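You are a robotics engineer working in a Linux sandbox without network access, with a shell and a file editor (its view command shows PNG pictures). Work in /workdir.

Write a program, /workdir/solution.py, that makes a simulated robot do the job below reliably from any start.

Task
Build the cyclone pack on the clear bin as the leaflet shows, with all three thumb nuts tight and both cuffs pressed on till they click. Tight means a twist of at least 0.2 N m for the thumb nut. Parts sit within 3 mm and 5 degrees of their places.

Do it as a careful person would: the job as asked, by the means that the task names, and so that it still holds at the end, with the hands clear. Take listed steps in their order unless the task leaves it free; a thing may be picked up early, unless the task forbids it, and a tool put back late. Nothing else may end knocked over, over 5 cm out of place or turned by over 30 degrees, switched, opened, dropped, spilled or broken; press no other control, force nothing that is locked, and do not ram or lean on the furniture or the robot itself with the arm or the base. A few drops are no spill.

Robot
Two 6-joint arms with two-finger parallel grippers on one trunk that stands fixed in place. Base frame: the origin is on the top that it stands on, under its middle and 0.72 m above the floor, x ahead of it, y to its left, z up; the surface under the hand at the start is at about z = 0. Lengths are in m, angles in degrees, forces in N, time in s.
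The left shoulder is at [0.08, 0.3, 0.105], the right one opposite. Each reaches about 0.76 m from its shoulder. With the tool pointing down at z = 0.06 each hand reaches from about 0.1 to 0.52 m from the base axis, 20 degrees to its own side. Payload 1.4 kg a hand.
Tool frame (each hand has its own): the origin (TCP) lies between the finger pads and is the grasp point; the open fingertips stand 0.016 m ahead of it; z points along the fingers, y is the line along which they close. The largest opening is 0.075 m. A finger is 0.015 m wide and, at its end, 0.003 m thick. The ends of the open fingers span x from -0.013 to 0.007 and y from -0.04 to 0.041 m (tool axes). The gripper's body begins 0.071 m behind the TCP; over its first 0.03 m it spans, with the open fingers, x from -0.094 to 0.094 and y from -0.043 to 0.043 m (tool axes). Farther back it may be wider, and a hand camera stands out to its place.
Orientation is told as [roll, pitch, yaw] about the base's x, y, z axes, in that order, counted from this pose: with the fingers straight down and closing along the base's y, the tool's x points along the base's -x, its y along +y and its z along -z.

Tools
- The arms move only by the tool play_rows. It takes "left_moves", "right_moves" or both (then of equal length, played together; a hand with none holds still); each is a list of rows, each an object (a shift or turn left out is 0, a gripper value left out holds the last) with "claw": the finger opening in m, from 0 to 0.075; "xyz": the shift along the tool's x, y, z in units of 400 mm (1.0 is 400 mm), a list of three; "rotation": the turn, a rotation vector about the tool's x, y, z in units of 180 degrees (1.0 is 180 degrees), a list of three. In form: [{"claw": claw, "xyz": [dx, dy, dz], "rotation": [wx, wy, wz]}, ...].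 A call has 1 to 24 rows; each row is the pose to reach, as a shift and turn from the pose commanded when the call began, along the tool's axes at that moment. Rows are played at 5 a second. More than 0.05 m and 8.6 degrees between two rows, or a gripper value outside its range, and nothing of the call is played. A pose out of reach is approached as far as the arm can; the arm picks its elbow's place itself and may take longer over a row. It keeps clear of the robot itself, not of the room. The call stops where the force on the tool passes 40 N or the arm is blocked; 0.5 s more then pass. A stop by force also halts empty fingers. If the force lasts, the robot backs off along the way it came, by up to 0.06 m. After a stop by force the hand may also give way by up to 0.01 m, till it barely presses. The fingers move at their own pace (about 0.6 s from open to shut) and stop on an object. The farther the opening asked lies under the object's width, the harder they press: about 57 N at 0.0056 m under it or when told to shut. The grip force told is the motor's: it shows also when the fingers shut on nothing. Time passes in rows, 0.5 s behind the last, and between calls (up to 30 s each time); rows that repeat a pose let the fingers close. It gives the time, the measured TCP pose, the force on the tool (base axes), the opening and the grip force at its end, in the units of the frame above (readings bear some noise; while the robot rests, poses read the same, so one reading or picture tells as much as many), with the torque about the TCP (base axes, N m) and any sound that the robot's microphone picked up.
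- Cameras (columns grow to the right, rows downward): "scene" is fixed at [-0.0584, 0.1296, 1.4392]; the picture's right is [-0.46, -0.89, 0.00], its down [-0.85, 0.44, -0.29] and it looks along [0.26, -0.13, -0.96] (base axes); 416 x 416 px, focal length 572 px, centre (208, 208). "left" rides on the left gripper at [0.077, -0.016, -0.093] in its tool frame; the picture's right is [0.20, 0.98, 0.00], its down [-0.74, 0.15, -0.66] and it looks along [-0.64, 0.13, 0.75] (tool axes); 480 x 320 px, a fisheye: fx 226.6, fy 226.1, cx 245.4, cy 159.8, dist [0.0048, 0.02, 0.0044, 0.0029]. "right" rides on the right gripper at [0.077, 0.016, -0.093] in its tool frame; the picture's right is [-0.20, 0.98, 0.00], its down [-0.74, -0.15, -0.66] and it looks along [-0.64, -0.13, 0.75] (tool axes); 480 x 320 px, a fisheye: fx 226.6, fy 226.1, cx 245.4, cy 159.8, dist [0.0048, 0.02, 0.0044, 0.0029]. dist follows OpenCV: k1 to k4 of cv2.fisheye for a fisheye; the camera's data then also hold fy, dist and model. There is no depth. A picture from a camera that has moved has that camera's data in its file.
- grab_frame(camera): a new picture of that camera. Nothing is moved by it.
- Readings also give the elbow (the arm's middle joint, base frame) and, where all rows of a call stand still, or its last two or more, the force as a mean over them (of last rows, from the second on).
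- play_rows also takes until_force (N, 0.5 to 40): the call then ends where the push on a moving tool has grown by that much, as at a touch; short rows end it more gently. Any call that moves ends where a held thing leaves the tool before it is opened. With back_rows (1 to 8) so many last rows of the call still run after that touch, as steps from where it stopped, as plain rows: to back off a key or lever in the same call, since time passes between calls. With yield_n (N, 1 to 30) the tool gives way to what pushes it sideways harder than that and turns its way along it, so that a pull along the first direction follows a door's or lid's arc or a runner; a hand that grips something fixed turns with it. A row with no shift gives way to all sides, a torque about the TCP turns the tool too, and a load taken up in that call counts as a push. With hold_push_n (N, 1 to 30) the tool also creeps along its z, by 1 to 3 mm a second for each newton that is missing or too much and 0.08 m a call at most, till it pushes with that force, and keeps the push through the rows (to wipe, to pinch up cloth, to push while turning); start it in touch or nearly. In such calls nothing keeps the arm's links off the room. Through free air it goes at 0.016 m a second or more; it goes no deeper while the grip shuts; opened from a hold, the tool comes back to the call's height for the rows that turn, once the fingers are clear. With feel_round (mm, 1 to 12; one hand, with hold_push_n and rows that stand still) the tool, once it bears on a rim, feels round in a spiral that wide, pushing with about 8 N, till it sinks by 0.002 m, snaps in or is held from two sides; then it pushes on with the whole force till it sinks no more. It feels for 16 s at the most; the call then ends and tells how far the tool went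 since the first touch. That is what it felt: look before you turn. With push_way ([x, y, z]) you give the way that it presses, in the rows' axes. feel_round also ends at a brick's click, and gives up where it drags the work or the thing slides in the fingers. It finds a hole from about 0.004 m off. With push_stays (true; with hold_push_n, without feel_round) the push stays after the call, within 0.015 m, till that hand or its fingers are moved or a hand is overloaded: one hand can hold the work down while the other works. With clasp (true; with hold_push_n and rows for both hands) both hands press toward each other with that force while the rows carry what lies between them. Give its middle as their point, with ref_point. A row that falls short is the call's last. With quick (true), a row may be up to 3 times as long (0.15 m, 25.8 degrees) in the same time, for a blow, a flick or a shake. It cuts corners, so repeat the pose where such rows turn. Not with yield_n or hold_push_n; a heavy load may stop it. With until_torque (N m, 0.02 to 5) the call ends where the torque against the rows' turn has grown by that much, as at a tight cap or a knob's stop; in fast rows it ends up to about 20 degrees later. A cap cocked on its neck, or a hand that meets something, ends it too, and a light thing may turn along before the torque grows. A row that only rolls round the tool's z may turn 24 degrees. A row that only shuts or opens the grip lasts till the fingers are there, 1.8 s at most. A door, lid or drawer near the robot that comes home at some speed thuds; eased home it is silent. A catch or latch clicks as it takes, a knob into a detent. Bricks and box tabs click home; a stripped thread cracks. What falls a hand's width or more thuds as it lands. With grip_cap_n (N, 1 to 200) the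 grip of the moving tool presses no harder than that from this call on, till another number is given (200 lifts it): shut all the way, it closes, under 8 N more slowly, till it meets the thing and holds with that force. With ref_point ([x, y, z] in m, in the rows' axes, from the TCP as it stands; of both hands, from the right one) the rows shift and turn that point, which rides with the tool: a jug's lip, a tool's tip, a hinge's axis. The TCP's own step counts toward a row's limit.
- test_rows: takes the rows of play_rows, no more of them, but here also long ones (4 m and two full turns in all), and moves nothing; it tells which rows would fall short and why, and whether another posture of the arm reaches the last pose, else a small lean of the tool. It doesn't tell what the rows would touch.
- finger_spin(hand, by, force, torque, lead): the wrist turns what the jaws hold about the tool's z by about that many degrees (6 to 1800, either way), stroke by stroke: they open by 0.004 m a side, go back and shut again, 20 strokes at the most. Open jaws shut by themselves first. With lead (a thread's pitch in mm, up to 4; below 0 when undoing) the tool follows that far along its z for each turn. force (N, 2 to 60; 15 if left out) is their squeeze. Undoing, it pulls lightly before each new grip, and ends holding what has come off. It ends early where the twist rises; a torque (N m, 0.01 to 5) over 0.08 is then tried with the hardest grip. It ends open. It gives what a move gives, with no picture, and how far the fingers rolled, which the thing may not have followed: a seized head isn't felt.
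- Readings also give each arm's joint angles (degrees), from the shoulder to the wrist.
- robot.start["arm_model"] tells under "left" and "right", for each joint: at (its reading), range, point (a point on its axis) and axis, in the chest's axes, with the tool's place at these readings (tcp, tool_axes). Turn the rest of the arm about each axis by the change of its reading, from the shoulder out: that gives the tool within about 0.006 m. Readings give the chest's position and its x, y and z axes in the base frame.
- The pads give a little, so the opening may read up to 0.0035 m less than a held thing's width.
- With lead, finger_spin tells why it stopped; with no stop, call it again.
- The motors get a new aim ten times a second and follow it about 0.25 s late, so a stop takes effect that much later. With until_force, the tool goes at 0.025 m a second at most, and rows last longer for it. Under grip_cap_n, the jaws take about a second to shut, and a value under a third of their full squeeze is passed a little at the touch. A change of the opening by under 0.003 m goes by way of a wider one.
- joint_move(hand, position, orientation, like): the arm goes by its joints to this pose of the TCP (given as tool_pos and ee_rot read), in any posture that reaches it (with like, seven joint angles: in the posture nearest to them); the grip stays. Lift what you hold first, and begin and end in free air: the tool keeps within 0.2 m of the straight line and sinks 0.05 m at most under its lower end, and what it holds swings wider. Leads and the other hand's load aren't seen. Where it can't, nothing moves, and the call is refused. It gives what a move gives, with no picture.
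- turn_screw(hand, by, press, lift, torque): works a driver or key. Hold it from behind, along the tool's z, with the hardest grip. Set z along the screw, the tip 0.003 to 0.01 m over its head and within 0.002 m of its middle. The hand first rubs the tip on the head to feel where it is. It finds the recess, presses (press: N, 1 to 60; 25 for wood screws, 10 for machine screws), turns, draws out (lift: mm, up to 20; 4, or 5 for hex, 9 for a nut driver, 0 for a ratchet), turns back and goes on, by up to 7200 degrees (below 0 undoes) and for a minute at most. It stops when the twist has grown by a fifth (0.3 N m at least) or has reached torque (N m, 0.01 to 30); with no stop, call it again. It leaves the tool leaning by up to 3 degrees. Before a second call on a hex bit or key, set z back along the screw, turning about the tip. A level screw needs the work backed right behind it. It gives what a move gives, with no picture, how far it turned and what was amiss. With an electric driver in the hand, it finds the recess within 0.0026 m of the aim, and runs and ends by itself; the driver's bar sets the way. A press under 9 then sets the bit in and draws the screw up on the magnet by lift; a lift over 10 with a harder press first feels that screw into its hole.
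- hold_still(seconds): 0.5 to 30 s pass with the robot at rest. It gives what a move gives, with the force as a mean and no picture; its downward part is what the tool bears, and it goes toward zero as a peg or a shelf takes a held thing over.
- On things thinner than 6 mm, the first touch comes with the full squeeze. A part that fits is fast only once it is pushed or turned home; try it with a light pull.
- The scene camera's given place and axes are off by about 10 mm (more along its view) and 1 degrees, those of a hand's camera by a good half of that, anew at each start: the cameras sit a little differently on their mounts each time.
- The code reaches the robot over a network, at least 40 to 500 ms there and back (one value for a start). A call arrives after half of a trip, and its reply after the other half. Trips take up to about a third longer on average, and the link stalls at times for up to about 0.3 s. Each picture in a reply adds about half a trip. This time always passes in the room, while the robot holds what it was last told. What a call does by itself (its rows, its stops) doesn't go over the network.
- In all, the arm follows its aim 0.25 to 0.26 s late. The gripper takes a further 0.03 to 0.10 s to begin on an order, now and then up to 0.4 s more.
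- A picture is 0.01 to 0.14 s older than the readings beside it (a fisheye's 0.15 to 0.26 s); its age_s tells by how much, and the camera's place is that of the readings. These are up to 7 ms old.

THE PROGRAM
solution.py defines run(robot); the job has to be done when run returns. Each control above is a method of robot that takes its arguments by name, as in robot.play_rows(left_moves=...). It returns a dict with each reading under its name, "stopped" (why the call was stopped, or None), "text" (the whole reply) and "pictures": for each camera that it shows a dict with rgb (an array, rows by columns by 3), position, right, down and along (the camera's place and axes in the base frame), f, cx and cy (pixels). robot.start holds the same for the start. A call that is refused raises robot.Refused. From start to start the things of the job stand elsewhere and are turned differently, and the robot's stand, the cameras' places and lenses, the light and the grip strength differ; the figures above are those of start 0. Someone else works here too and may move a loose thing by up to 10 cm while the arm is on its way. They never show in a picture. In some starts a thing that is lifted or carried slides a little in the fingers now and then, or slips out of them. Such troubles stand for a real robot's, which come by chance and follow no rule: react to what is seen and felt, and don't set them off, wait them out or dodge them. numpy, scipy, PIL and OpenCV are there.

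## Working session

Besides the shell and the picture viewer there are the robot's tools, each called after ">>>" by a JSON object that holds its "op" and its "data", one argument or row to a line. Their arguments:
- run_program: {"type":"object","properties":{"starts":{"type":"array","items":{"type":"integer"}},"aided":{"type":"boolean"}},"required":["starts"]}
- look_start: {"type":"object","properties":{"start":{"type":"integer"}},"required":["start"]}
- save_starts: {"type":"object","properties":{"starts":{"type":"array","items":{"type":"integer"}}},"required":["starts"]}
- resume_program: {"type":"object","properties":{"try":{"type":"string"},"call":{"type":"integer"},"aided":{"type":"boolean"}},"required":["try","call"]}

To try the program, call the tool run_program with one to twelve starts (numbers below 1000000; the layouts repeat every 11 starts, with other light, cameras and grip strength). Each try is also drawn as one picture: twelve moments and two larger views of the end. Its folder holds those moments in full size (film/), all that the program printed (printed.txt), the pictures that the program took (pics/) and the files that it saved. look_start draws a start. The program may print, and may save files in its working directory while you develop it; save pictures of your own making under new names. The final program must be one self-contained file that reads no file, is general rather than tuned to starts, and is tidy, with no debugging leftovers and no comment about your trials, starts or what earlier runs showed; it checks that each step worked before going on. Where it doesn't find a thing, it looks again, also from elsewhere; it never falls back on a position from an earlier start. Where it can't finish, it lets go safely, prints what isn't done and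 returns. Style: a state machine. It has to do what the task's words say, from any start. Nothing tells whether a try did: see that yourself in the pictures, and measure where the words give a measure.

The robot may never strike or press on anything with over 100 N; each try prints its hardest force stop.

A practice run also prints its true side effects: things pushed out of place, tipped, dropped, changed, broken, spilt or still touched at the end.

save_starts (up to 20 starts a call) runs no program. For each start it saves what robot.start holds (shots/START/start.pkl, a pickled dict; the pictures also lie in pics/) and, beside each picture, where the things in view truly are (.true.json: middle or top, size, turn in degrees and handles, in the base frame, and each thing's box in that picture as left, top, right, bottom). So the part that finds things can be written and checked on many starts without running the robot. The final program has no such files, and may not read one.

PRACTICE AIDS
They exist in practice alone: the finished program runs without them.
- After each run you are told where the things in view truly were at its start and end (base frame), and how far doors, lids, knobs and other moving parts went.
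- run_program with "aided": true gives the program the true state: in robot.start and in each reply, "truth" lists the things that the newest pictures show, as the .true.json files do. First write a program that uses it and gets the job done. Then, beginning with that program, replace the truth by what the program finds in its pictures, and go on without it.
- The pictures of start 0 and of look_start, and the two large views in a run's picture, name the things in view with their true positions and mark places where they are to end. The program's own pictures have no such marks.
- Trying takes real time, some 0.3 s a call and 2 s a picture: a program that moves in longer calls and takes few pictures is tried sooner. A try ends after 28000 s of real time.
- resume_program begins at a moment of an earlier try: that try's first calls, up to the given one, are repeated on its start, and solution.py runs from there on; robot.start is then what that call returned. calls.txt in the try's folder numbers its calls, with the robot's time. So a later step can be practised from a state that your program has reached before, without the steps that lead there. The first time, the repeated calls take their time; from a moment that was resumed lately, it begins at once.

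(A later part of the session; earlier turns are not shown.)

```bash
cd /workdir; ls; ls src dev runs; wc -l src/*.py dev/*.py; cat src/a_base.py
```

```text
dev
pics
runs
shots
solution.py
src
start0
v
dev:
an1.py
ba.py
c1.py
c2.py
c3.py
c4.py
c5.py
c6.py
c7.py
c8.py
c9.py
dv.py
e1.py
e2.py
gba.py
k1.py
kfit.py
kin0.py
lib0.py
mont.py
o0.pkl
sfm.py
shapefit.py
shapes0.py
v0.pkl
v1.pkl
v2.pkl
v3.pkl

runs:
002_start5
003_start0
004_start0
004_start2
004_start5
005_start0

src:
a_base.py
b_calib.py
c_fit.py
  264 src/a_base.py
  124 src/b_calib.py
  219 src/c_fit.py
   21 dev/an1.py
   41 dev/ba.py
   19 dev/c1.py
   10 dev/c2.py
   29 dev/c3.py
   10 dev/c4.py
   14 dev/c5.py
   16 dev/c6.py
    9 dev/c7.py
   20 dev/c8.py
   21 dev/c9.py
   41 dev/dv.py
   22 dev/e1.py
   45 dev/e2.py
   51 dev/gba.py
   20 dev/k1.py
   32 dev/kfit.py
   36 dev/kin0.py
   64 dev/lib0.py
   15 dev/mont.py
   54 dev/sfm.py
   36 dev/shapefit.py
   34 dev/shapes0.py
 1267 total
"""Builds the cyclone pack on the clear bin with two arms and their hand cameras."""
import math
import time

import cv2
import numpy as np
import scipy.sparse as sparse
from scipy.spatial.transform import Rotation

cv2.setNumThreads(1)

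HANDS = ("left", "right")
SIDE = {"left": 1, "right": -1}
JOINTS = [0, 1, 3, 4, 5, 6]
TOOL_DOWN = np.diag([-1.0, 1.0, -1.0])
UP = np.array([0.0, 0.0, 1.0])
MM = 0.001


# ---------------------------------------------------------------- geometry

def norm(v):
    return math.sqrt(float(np.dot(v, v)))


def wrap(degrees):
    return (degrees + 180.0) % 360.0 - 180.0


def turn(vector):
    """Rotation matrix of a rotation vector."""
    angle = norm(vector)
    if angle < 1e-12:
        return np.eye(3)
    x, y, z = np.asarray(vector) / angle
    c, s = math.cos(angle), math.sin(angle)
    d = 1 - c
    return np.array([[c + x * x * d, x * y * d - z * s, x * z * d + y * s],
                     [x * y * d + z * s, c + y * y * d, y * z * d - x * s],
                     [x * z * d - y * s, y * z * d + x * s, c + z * z * d]])


def turn_vector(R):
    """Rotation vector of a rotation matrix."""
    v = 0.5 * np.array([R[2, 1] - R[1, 2], R[0, 2] - R[2, 0], R[1, 0] - R[0, 1]])
    s, c = norm(v), 0.5 * (R[0, 0] + R[1, 1] + R[2, 2] - 1)
    if c < -0.9:
        return Rotation.from_matrix(R).as_rotvec()
    return v if s < 1e-9 else v * (math.atan2(s, c) / s)


def yaw_turn(degrees):
    return turn(UP * math.radians(degrees))


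def pose(position=(0, 0, 0), R=None):
    T = np.eye(4)
    T[:3, 3] = position
    if R is not None:
        T[:3, :3] = R
    return T


def inverse(T):
    return pose(-T[:3, :3].T @ T[:3, 3], T[:3, :3].T)


def apply(T, points):
    return np.asarray(points) @ T[:3, :3].T + T[:3, 3]


def shifted(T, shift):
    return pose(T[:3, 3] + shift, T[:3, :3])


def nudged(T, step):
    """T moved by step[:3] and turned about its own origin by step[3:] (outer axes)."""
    return pose(T[:3, 3] + step[:3], turn(step[3:]) @ T[:3, :3])


def gap(A, B):
    """The step that nudges A onto B."""
    return np.concatenate([B[:3, 3] - A[:3, 3], turn_vector(B[:3, :3] @ A[:3, :3].T)])


def yaw_of(T):
    return math.degrees(math.atan2(T[1, 0] - T[0, 1], T[0, 0] + T[1, 1]))


def lean_of(T):
    return math.degrees(math.acos(min(1.0, max(-1.0, T[2, 2]))))


def tool_axes(heading, tilt):
    """Fingers leaning by tilt towards heading, closing along a level line."""
    return yaw_turn(heading) @ turn([0, -math.radians(tilt), 0]) @ TOOL_DOWN


def read_pose(reply, hand):
    R = Rotation.from_euler("xyz", reply[hand + "_ee_rot"], degrees=True).as_matrix()
    return pose(reply[hand + "_tool_pos"], R @ TOOL_DOWN)


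def read_joints(reply, hand):
    return np.radians(np.array(reply[hand + "_joint angles"], float)[JOINTS])


def cross_rows(a, b):
    return a[..., [1, 2, 0]] * b[..., [2, 0, 1]] - a[..., [2, 0, 1]] * b[..., [1, 2, 0]]


# ---------------------------------------------------------------- arm model

class Chain:
    """Kinematics of one arm and the errors between its readings and its true pose.

    The errors are: joint offsets (6), camera mount (6), sag of joints 2 to 4 (3), lens (4).
    """

    ERROR_MEAN = np.r_[np.zeros(12), np.radians([0.045, 0.09, 0.2]), 0.5, 0.4, 0.0, 0.0]
    ERROR_SPREAD = np.r_[np.radians([2, 1, 1.5, 3, 3, 4]), [7 * MM] * 3, np.radians([0.5] * 3),
                         np.radians([0.03, 0.06, 0.12]), 0.4, 0.4, 0.6, 0.6]
    PLAY = np.radians([0.12, 0.0, 0.0, 0.0, 0.05, 0.03])

    def __init__(self, model, chest):
        self.zero = np.radians(np.array(model["at"])[JOINTS])
        self.limits = np.radians(np.array(model["range"])[JOINTS])
        self.points = np.array(model["point"])[JOINTS] + chest
        axes = np.array(model["axis"])[JOINTS]
        self.axes = axes / np.linalg.norm(axes, axis=1)[:, None]
        R = Rotation.from_matrix(np.array(model["tool_axes"]).T).as_matrix()
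        self.tool = pose(np.array(model["tcp"]) + chest, R)
        self.errors = self.ERROR_MEAN.copy()

    def frames(self, q):
        """Tool pose, and a point on and the direction of each joint axis."""
        R, t = np.eye(3), np.zeros(3)
        points, axes = np.empty((6, 3)), np.empty((6, 3))
        for i in range(6):
            points[i] = R @ self.points[i] + t
            axes[i] = R @ self.axes[i]
            Q = turn(axes[i] * (q[i] - self.zero[i]))
            R, t = Q @ R, Q @ (t - points[i]) + points[i]
        return pose(t, R) @ self.tool, points, axes

    def forward(self, q):
        return self.frames(q)[0]

    def jacobian(self, q):
        T, points, axes = self.frames(q)
        return T, np.vstack([cross_rows(axes, T[:3, 3] - points).T, axes.T])

    def guess(self, T):
        """Joint angles to begin the search for T with."""
        wrist = apply(T, [-0.044, 0, -0.165]) - self.points[0]
        bearing = math.atan2(wrist[1], wrist[0])
        heading = math.atan2(-T[0, 1], T[1, 1])
        side = -self.axes[0, 2]
        roll = math.radians(wrap(math.degrees(heading - bearing))) * side
        return np.array([-side * bearing, 0.4, 1.3, 1.0, 1.57, min(1.9, max(-1.9, roll))])

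    def solve(self, T, seed=None, margin=3.0):
        """Joint angles that put the tool at T, or None."""
        low = self.limits[:, 0] + math.radians(margin)
        high = self.limits[:, 1] - math.radians(margin)
        low[2] = max(low[2], math.radians(14))
        q = np.clip(self.guess(T) if seed is None else seed, low, high)
        weight = np.array([1, 1, 1, 0.2, 0.2, 0.2])
        before = np.inf
        for step in range(30):
            now, J = self.jacobian(q)
            error = gap(now, T) * weight
            size = norm(error)
            if size < 5e-6:
                return q
            if step > 5 and size > 0.95 * before:
                break
            before = size
            J = J * weight[:, None]
            move = J.T @ np.linalg.solve(J @ J.T + 1e-6 * np.eye(6), error)
            q = np.clip(q + move * min(1.0, 0.5 / np.abs(move).max()), low, high)
        return None

    def weight_torque(self, q):
        """Torque of the arm's own weight on each joint."""
        T, p, axes = self.frames(q)
        centres = [(p[1] + p[2]) / 2, (p[2] + p[3]) / 2, (p[3] + p[4]) / 2, p[5],
                   apply(T, [-0.04, 0, -0.09])]
        torque = np.zeros(6)
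        for link, (mass, centre) in enumerate(zip((1.2, 0.9, 0.4, 0.4, 0.6), centres)):
            lever = centre - p[:link + 2]
            a = axes[:link + 2]
            torque[:link + 2] += 9.81 * mass * (a[:, 1] * lever[:, 0] - a[:, 0] * lever[:, 1])
        return torque

    def joint_error(self, q, drift=0.0):
        """True minus read joint angles; drift tells which way each joint moved last."""
        error = self.errors[:6] - self.PLAY * drift
        error[1:4] += self.errors[12:15] * self.weight_torque(q)[1:4]
        return error

    def correction(self, q, drift):
        """The transform that takes a read pose of the hand to its true pose."""
        return self.forward(q + self.joint_error(q, drift)) @ inverse(self.forward(q))

    def mount(self):
        return pose(self.errors[6:9], turn(self.errors[9:12]))


# ---------------------------------------------------------------- cameras

class View:
    """A hand camera's picture with its calibrated pose."""

    def __init__(self, picture, hand, chain, q, drift, opening):
        self.rgb = np.asarray(picture["rgb"])
        self.hand, self.chain, self.q, self.drift, self.opening = hand, chain, q, drift, opening
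        axes = np.c_[picture["right"], picture["down"], picture["along"]]
        self.read = pose(picture["position"], Rotation.from_matrix(axes).as_matrix())
        self.told = np.array([picture["f"], picture["fy"], picture["cx"], picture["cy"]], float)
        self.dist = np.array(picture["dist"], float)
        self.gradient = self.clear = None
        self.recalibrate()

    def recalibrate(self):
        self.T = self.chain.correction(self.q, self.drift) @ self.read @ self.chain.mount()
        self.lens = self.told + self.chain.errors[15:19]

    def slopes(self):
        """Colour gradients along x and y, on a scale that does not depend on the light."""
        if self.gradient is None:
            light = cv2.GaussianBlur((self.rgb.astype(np.float32) / 180) ** 2.2, (0, 0), 0.6)
            around = cv2.blur(cv2.blur(light.mean(2), (15, 15)), (15, 15)) + 0.03
            self.gradient = np.dstack([cv2.Scharr(light, -1, 1, 0), cv2.Scharr(light, -1, 0, 1)])
            self.gradient *= (2.6 * around ** -0.8)[..., None]
        return self.gradient

    def bend(self, angle):
        k, a = self.dist, angle * angle
        return angle * (1 + a * (k[0] + a * (k[1] + a * (k[2] + a * k[3]))))

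    def pixels_of(self, X):
        """Pixels of points given in the camera's frame."""
        r = np.hypot(X[..., 0], X[..., 1]) + 1e-12
        scale = self.bend(np.arctan2(r, X[..., 2])) / r
        return X[..., :2] * scale[..., None] * self.lens[:2] + self.lens[2:]

    def project(self, points):
        return self.pixels_of((np.asarray(points) - self.T[:3, 3]) @ self.T[:3, :3])

    def bearings(self, pixels):
        """Unit rays of pixels in the camera's frame."""
        xy = (np.asarray(pixels, float) - self.lens[2:]) / self.lens[:2]
        r = np.hypot(xy[..., 0], xy[..., 1]) + 1e-12
        table = np.linspace(0, 1.5, 600)
        angle = np.interp(r, self.bend(table), table)
        return np.concatenate([xy * (np.sin(angle) / r)[..., None], np.cos(angle)[..., None]], -1)

    def rays(self, pixels):
        return self.bearings(pixels) @ self.T[:3, :3].T

    def on_plane(self, pixels, height):
        ray = self.rays(pixels)
        return self.T[:3, 3] + ray * ((height - self.T[2, 3]) / ray[..., 2])[..., None]
```

```bash
cd /workdir; cat src/b_calib.py src/c_fit.py
```

```text
# ---------------------------------------------------------------- self-calibration

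def feature_tracks(views, masks):
    """Picture points that show the same spot of the room in three or more views."""
    sift = cv2.SIFT_create(nfeatures=700, contrastThreshold=0.02)
    found = []
    for view in views:
        grey = cv2.cvtColor(view.rgb, cv2.COLOR_RGB2GRAY)
        keys, codes = sift.detectAndCompute(grey, masks[view.hand])
        if codes is None:
            keys, codes = [], np.ones((0, 128), np.float32)
        pixels = np.array([k.pt for k in keys]).reshape(-1, 2) - 0.25
        found.append((pixels, np.sqrt(codes / codes.sum(1, keepdims=True)), view.bearings(pixels)))
    parent = {}

    def root(item):
        while parent.setdefault(item, item) != item:
            parent[item] = parent[parent[item]]
            item = parent[item]
        return item

    for i, (_, codes_i, rays_i) in enumerate(found):
        for j, (_, codes_j, rays_j) in enumerate(found[:i]):
            if min(len(codes_i), len(codes_j)) < 20 or views[i].T[:3, 2] @ views[j].T[:3, 2] < 0.1:
                continue
            distance = 2 - 2 * codes_i @ codes_j.T
            rows = np.arange(len(distance))
            best = distance.argmin(1)
            mutual = distance.argmin(0)[best] == rows
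            first = distance[rows, best]
            distance[rows, best] = 9
            a = rows[mutual & (first < 0.6 * distance.min(1))]
            b = best[a]
            if len(a) < 15:
                continue
            _, inlier = cv2.findEssentialMat(rays_i[a, :2] / rays_i[a, 2:], rays_j[b, :2] / rays_j[b, 2:],
                                             np.eye(3), cv2.USAC_FAST, 0.99, 0.006, 200)
            if inlier is not None and inlier.sum() >= 14:
                for x, y in zip(a[inlier[:, 0] > 0], b[inlier[:, 0] > 0]):
                    parent[root((i, x))] = root((j, y))
    groups = {}
    for item in list(parent):
        groups.setdefault(root(item), []).append(item)
    return [[(i, found[i][0][k]) for i, k in group] for group in groups.values()
            if len(group) >= 3 and len({i for i, _ in group}) == len(group)]


def calibrate(views, masks):
    """Bundle adjustment of both arms' errors; returns the median pixel error and the track count."""
    tracks = feature_tracks(views, masks)
    if len(tracks) < 60:
        return np.inf, len(tracks)
    view_of = np.array([i for track in tracks for i, _ in track])
    point_of = np.array([k for k, track in enumerate(tracks) for _ in track])
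    seen = np.array([pixel for track in tracks for _, pixel in track])
    members = [np.flatnonzero(view_of == i) for i in range(len(views))]
    chains = {view.hand: view.chain for view in views}
    count, width = len(views), len(Chain.ERROR_MEAN)
    offset = {hand: 6 * count + width * k for k, hand in enumerate(chains)}
    slack = np.zeros((count, 6))

    rays = np.empty((len(seen), 3))
    for view, rows in zip(views, members):
        rays[rows] = view.rays(seen[rows])
    eyes = np.array([view.T[:3, 3] for view in views])[view_of]
    across = np.eye(3) - rays[:, :, None] * rays[:, None, :]
    A, b = np.zeros((len(tracks), 3, 3)), np.zeros((len(tracks), 3))
    np.add.at(A, point_of, across + 0.005 * np.eye(3))
    np.add.at(b, point_of, np.einsum("nij,nj->ni", across, eyes) + 0.005 * (eyes + 0.4 * rays))
    points = np.linalg.solve(A, b[..., None])[..., 0]

    for step in range(26):
        residual = np.empty((len(seen), 2))
        by_point, by_view = np.empty((len(seen), 2, 3)), np.empty((len(seen), 2, 10))
        link = np.zeros((10 * count, 6 * count + width * len(chains)))
        for i, (view, rows) in enumerate(zip(views, members)):
            view.recalibrate()
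            view.T = nudged(view.T, slack[i])
            P = points[point_of[rows]]
            pixels = view.project(P)
            residual[rows] = pixels - seen[rows]
            slope = np.stack([(view.project(P + e) - pixels) * 1e6 for e in np.eye(3) * 1e-6], -1)
            by_point[rows] = slope
            by_view[rows, :, :3] = -slope
            by_view[rows, :, 3:6] = cross_rows(slope, (P - view.T[:3, 3])[:, None, :])
            by_view[rows, :, 6:8] = ((pixels - view.lens[2:]) / view.lens[:2])[:, :, None] * np.eye(2)
            by_view[rows, :, 8:] = np.eye(2)
            _, pivots, axes = view.chain.frames(view.q + view.chain.joint_error(view.q))
            joints = np.vstack([cross_rows(axes, view.T[:3, 3] - pivots).T, axes.T])
            block = link[10 * i:10 * i + 10, offset[view.hand]:offset[view.hand] + width]
            block[:6, :6] = joints
            block[:3, 6:9] = block[3:6, 9:12] = view.T[:3, :3]
            block[:6, 12:15] = joints[:, 1:4] * view.chain.weight_torque(view.q)[1:4]
            block[6:, 15:] = np.eye(4)
            link[10 * i:10 * i + 6, 6 * i:6 * i + 6] = np.eye(6)
        scale = max(0.5, 20 * 0.8 ** step)
        weight = 1 / np.sqrt(scale ** 2 + (residual ** 2).sum(1))
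        order = np.arange(len(seen) + 1)
        Jv = sparse.bsr_matrix((by_view * weight[:, None, None], view_of, order),
                               shape=(2 * len(seen), 10 * count)).tocsr()
        Jp = sparse.bsr_matrix((by_point * weight[:, None, None], point_of, order),
                               shape=(2 * len(seen), 3 * len(tracks))).tocsr()
        r = (residual * weight[:, None]).ravel()
        D = np.tile(100 * np.eye(3), (len(tracks), 1, 1))
        np.add.at(D, point_of, np.einsum("nki,nkj,n->nij", by_point, by_point, weight ** 2))
        D_inverse = sparse.bsr_matrix((np.linalg.inv(D), np.arange(len(tracks)),
                                       np.arange(len(tracks) + 1))).tocsr()
        B = Jv.T @ Jp
        BD = B @ D_inverse
        prior = np.r_[np.tile([0.3 * MM] * 3 + [0.001] * 3, count),
                      np.tile(Chain.ERROR_SPREAD, len(chains))] ** -2.0
        state = np.concatenate([slack.ravel()] + [c.errors - Chain.ERROR_MEAN for c in chains.values()])
        H = link.T @ (Jv.T @ Jv - BD @ B.T).toarray() @ link + np.diag(prior)
        change = -np.linalg.solve(H, link.T @ (Jv.T @ r - BD @ (Jp.T @ r)) + prior * state)
        points -= (D_inverse @ (Jp.T @ r + B.T @ (link @ change))).reshape(-1, 3)
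        slack += change[:6 * count].reshape(count, 6)
        for hand, chain in chains.items():
            chain.errors += change[offset[hand]:offset[hand] + width]
    for view, own in zip(views, slack):
        view.recalibrate()
        view.T = nudged(view.T, own)
    return float(np.median(np.linalg.norm(residual, axis=1))), len(tracks)


# ---------------------------------------------------------------- shapes and their outlines

class Shape:
    """A rigid thing made of turned solids and straight edges; measures are in mm.

    A solid is (x, y, profile). Its profile runs through points (r, z) with the material on the
    left; a third entry marks a rim that shows even where it is no outline. Holes (x, y, r) go
    through flat faces. A line is (start, end).
    """

    def __init__(self, solids, holes=(), lines=()):
        walls, rims = [], []
        for x, y, profile in solids:
            normals = []
            for a, b in zip(profile, profile[1:]):
                length = math.hypot(b[0] - a[0], b[1] - a[1]) + 1e-9
                normals.append(((b[1] - a[1]) / length, (a[0] - b[0]) / length))
                walls.append((x, y, a[0], a[1], b[0], b[1]))
            for k, corner in enumerate(profile):
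                closed = profile[0][:2] == profile[-1][:2]
                if corner[0] <= 0 or (closed and k == len(profile) - 1):
                    continue
                before = normals[k - 1] if k or closed else normals[0]
                after = normals[min(k, len(normals) - 1)]
                shows = len(corner) > 2
                if not shows and before[0] * after[1] - before[1] * after[0] <= 0.01:
                    continue
                count = int(min(72, max(14, 2.2 * corner[0])))
                for angle in (np.arange(count) + 0.5) * 2 * math.pi / count:
                    c, s = math.cos(angle), math.sin(angle)
                    rims.append((x + corner[0] * c, y + corner[0] * s, corner[1], -s, c, 0,
                                 before[0] * c, before[0] * s, before[1],
                                 after[0] * c, after[0] * s, after[1], shows))
        for start, end in lines:
            start, end = np.array(start, float), np.array(end, float)
            length = norm(end - start)
            count = max(2, int(length / 4))
            for share in (np.arange(count) + 0.5) / count:
                rims.append((*(start + share * (end - start)), *((end - start) / length), *[0] * 6, 1))
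        rims = np.array(rims, float).reshape(-1, 13)
        self.rim_points, self.rim_ways = rims[:, :3] * MM, rims[:, 3:6]
        self.rim_faces, self.rim_shows = (rims[:, 6:9], rims[:, 9:12]), rims[:, 12] > 0
        walls = np.array(walls, float).reshape(-1, 6) * MM
        flat = np.abs(walls[:, 5] - walls[:, 3]) < 1e-6
        self.flats, self.slopes = walls[flat], walls[~flat]
        self.holes = np.array(holes, float).reshape(-1, 3) * MM
        self.height = walls[:, [3, 5]].max() if len(walls) else 0.0
        self.radius = (np.hypot(walls[:, 0], walls[:, 1]) + walls[:, [2, 4]].max(1)).max() if len(walls) else 0.0
        sides = []
        for x, y, r0, z0, r1, z1 in self.slopes[self.slopes[:, 5] > self.slopes[:, 3] + 4.5 * MM]:
            count = int((z1 - z0) / (2.2 * MM))
            for share in (np.arange(count) + 0.5) / count:
                sides.append((x, y, r0 + share * (r1 - r0), z0 + share * (z1 - z0), (r1 - r0) / (z1 - z0)))
        self.sides = np.array(sides).reshape(-1, 5)

    def edges(self, eye):
        """Points and directions of the edges that would show from eye if nothing hid them."""
        sight = eye - self.rim_points
        facing = [(sight * face).sum(1) for face in self.rim_faces]
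        keep = self.rim_shows | (facing[0] * facing[1] < 0)
        points, ways = [self.rim_points[keep]], [self.rim_ways[keep]]
        x, y, r, z, slope = self.sides.T
        cosine = (r + slope * (eye[2] - z)) / (np.hypot(eye[0] - x, eye[1] - y) + 1e-9)
        keep = np.abs(cosine) < 0.97
        for sign in (-1, 1):
            angle = np.arctan2(eye[1] - y, eye[0] - x) + sign * np.arccos(np.clip(cosine, -1, 1))
            c, s = np.cos(angle), np.sin(angle)
            points.append(np.c_[x + r * c, y + r * s, z][keep])
            ways.append(np.c_[slope * c, slope * s, np.ones_like(c)][keep])
        return np.concatenate(points), np.concatenate(ways)

    def hides(self, points, eye):
        """Whether the shape lies between each point and eye."""
        way = eye - points
        way /= np.linalg.norm(way, axis=1)[:, None]
        px, py, pz = points.T[:, :, None]
        dx, dy, dz = way.T[:, :, None]
        near = 0.6 * MM
        x, y, r0, z0, r1, _ = self.flats.T
        s = (z0 - pz) / np.where(np.abs(dz) < 1e-9, 1e-9, dz)
        X, Y = px + s * dx, py + s * dy
        r = np.hypot(X - x, Y - y)
        hit = (s > near) & ((r - r0) * (r - r1) < 0)
        if len(self.holes):
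            i, j = np.nonzero(hit)
            hx, hy, hr = self.holes.T
            hit[i, j] = ~(np.hypot(X[i, j, None] - hx, Y[i, j, None] - hy) < hr).any(1)
        hidden = hit.any(1)
        x, y, r0, z0, r1, z1 = self.slopes.T
        slope = (r1 - r0) / (z1 - z0)
        radius = r0 + slope * (pz - z0) - 0.05 * MM * np.sign(z1 - z0)
        a = dx * dx + dy * dy - (slope * dz) ** 2
        a = np.where(np.abs(a) < 1e-9, 1e-9, a)
        b = (px - x) * dx + (py - y) * dy - radius * slope * dz
        disc = b * b - a * ((px - x) ** 2 + (py - y) ** 2 - radius ** 2)
        root = np.sqrt(np.maximum(disc, 0))
        for s in ((-b - root) / a, (-b + root) / a):
            z = pz + s * dz
            hidden |= ((disc > 0) & (s > near) & ((z - z0) * (z - z1) < 0)).any(1)
        return hidden


def hidden_by(bodies, points, eye):
    """Whether any of the bodies (shape, pose) lies between each point and eye."""
    hidden = np.zeros(len(points), bool)
    way = eye - points
    length = np.linalg.norm(way, axis=1)
    for shape, T in bodies:
        offset = apply(T, [0, 0, shape.height / 2]) - points
        along = np.clip((offset * way).sum(1) / length ** 2, 0, 1)
        reach = math.hypot(shape.radius, shape.height / 2)
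        rows = np.flatnonzero(~hidden & (np.linalg.norm(offset - along[:, None] * way, axis=1) < reach))
        if len(rows):
            back = inverse(T)
            hidden[rows] = shape.hides(apply(back, points[rows]), apply(back, eye))
    return hidden


def sample(image, pixels):
    """Bilinear samples of an image at an array of pixels."""
    pixels = np.asarray(pixels, np.float32)
    flat = pixels.reshape(-1, 2)
    if not len(flat):
        return np.zeros(pixels.shape[:-1] + image.shape[2:], image.dtype)
    padded = np.zeros((-(-len(flat) // 512) * 512, 2), np.float32)
    padded[:len(flat)] = flat
    values = cv2.remap(image, padded.reshape(-1, 512, 2), None, cv2.INTER_LINEAR)
    return values.reshape((-1,) + image.shape[2:])[:len(flat)].reshape(pixels.shape[:-1] + image.shape[2:])


class Trace:
    """The edges of a shape that show in one view, and the picture's edges beside them."""

    STEP = 0.5

    def __init__(self, view, shape, T, others=(), reach=4.0):
        self.view = view
        eye = view.T[:3, 3]
        points, ways = shape.edges(apply(inverse(T), eye))
        pixels = view.project(apply(T, points))
        keep = np.flatnonzero(sample(view.clear, pixels) > 200)
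        keep = keep[~hidden_by([(shape, T), *others], apply(T, points[keep]), eye)]
        self.points, self.pixels = points[keep], pixels[keep]
        along = view.project(apply(T, self.points + 0.1 * MM * ways[keep])) - self.pixels
        along /= np.linalg.norm(along, axis=1)[:, None] + 1e-12
        self.normals = np.c_[-along[:, 1], along[:, 0]]
        self.offsets = np.arange(-reach - self.STEP, reach + self.STEP + 0.01, self.STEP)
        spots = self.pixels[:, None, :] + self.offsets[:, None] * self.normals[:, None, :]
        slopes = sample(view.slopes(), spots).reshape(len(keep), len(self.offsets), 2, 3)
        across = np.linalg.norm(np.einsum("nkac,na->nkc", slopes, self.normals), axis=2)
        sideways = np.linalg.norm(np.einsum("nkac,na->nkc", slopes, along), axis=2)
        left, middle, right = across[:, :-2], across[:, 1:-1], across[:, 2:]
        peak = (middle > left) & (middle >= right) & (middle > 1.3 * sideways[:, 1:-1])
        peak &= sample(view.clear, spots[:, 1:-1]) > 200
        bend = np.minimum(left + right - 2 * middle, -1e-6)
        self.found = self.offsets[1:-1] + self.STEP * np.clip(0.5 * (left - right) / bend, -0.5, 0.5)
        strength = np.where(peak, middle, 0)
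        self.trust = strength ** 2 / (strength ** 2 + 5.0 ** 2)
        self.trust *= np.sqrt(strength / (strength.max(1, keepdims=True, initial=0) + 1e-6))

    def moved(self, T):
        """How far each edge point has moved across its edge when the shape is at T."""
        return ((self.view.project(apply(T, self.points)) - self.pixels) * self.normals).sum(1)

    def match(self, moved, width):
        """Distance to the likeliest picture edge and the weight that it deserves."""
        miss = self.found - moved[:, None]
        weight = self.trust / (1 + (miss / width) ** 2) ** 2
        rows, best = np.arange(len(miss)), weight.argmax(1)
        return miss[rows, best], weight[rows, best]


class Fit:
    """Result of fitting a shape: its pose, the share of edges found and their number."""

    def __init__(self, T, quality, count, spread):
        self.T, self.quality, self.count, self.spread = T, quality, count, spread


def fit_shape(shape, T, views, spread, others=(), reach=4.0, centre=(0, 0, 0), prior=None):
    """Refines a shape's pose on the edges in the views.

    spread tells how uncertain the pose is: three shifts and three turns about centre, in the
    shape's own axes. prior is the pose that this refers to, if not T.
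    """
    spread = np.maximum(np.array(spread, float), 1e-7)
    free = np.flatnonzero(spread > 1e-6)
    centre = np.array(centre, float)
    base = T if prior is None else prior

    def placed(x):
        return base @ pose(centre + x[:3], turn(x[3:])) @ pose(-centre)

    own = pose(-centre) @ inverse(base) @ T @ pose(centre)
    x = np.r_[own[:3, 3], turn_vector(own[:3, :3])] * (spread > 1e-6)
    quality, count, H = 0.0, 0, np.diag(spread[free] ** -2.0)
    for span, widths in ((reach, (0.7 * reach, 0.5 * reach, 0.35 * reach, 1.2)), (2.5, (1.2, 0.9, 0.7, 0.7))):
        traces = [Trace(view, shape, placed(x), others, span) for view in views]
        traces = [trace for trace in traces if len(trace.points) >= 6]
        if not traces:
            return Fit(placed(x), 0.0, 0, spread)
        count = sum(len(trace.points) for trace in traces)
        J = np.stack([np.concatenate([trace.moved(placed(x + 1e-5 * np.eye(6)[k])) for trace in traces])
                      for k in free], 1) * 1e5
        bounds = np.cumsum([len(trace.points) for trace in traces])[:-1]
        share = np.concatenate([np.full(len(t.points), min(1.0, 40 / len(t.points))) for t in traces])
        start = x.copy()
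        for width in np.repeat(widths, 2):
            moved = np.split(J @ (x - start)[free], bounds)
            miss, weight = map(np.concatenate, zip(*[t.match(m, width) for t, m in zip(traces, moved)]))
            quality = float(weight.mean())
            weight = weight * share / max(0.7, 0.6 * width) ** 2
            H = J.T @ (J * weight[:, None]) + np.diag(spread[free] ** -2.0)
            x[free] += np.linalg.solve(H, J.T @ (weight * miss) - x[free] / spread[free] ** 2)
    left = np.zeros(6)
    left[free] = np.sqrt(np.diag(np.linalg.inv(H)))
    return Fit(placed(x), quality, count, left)
```

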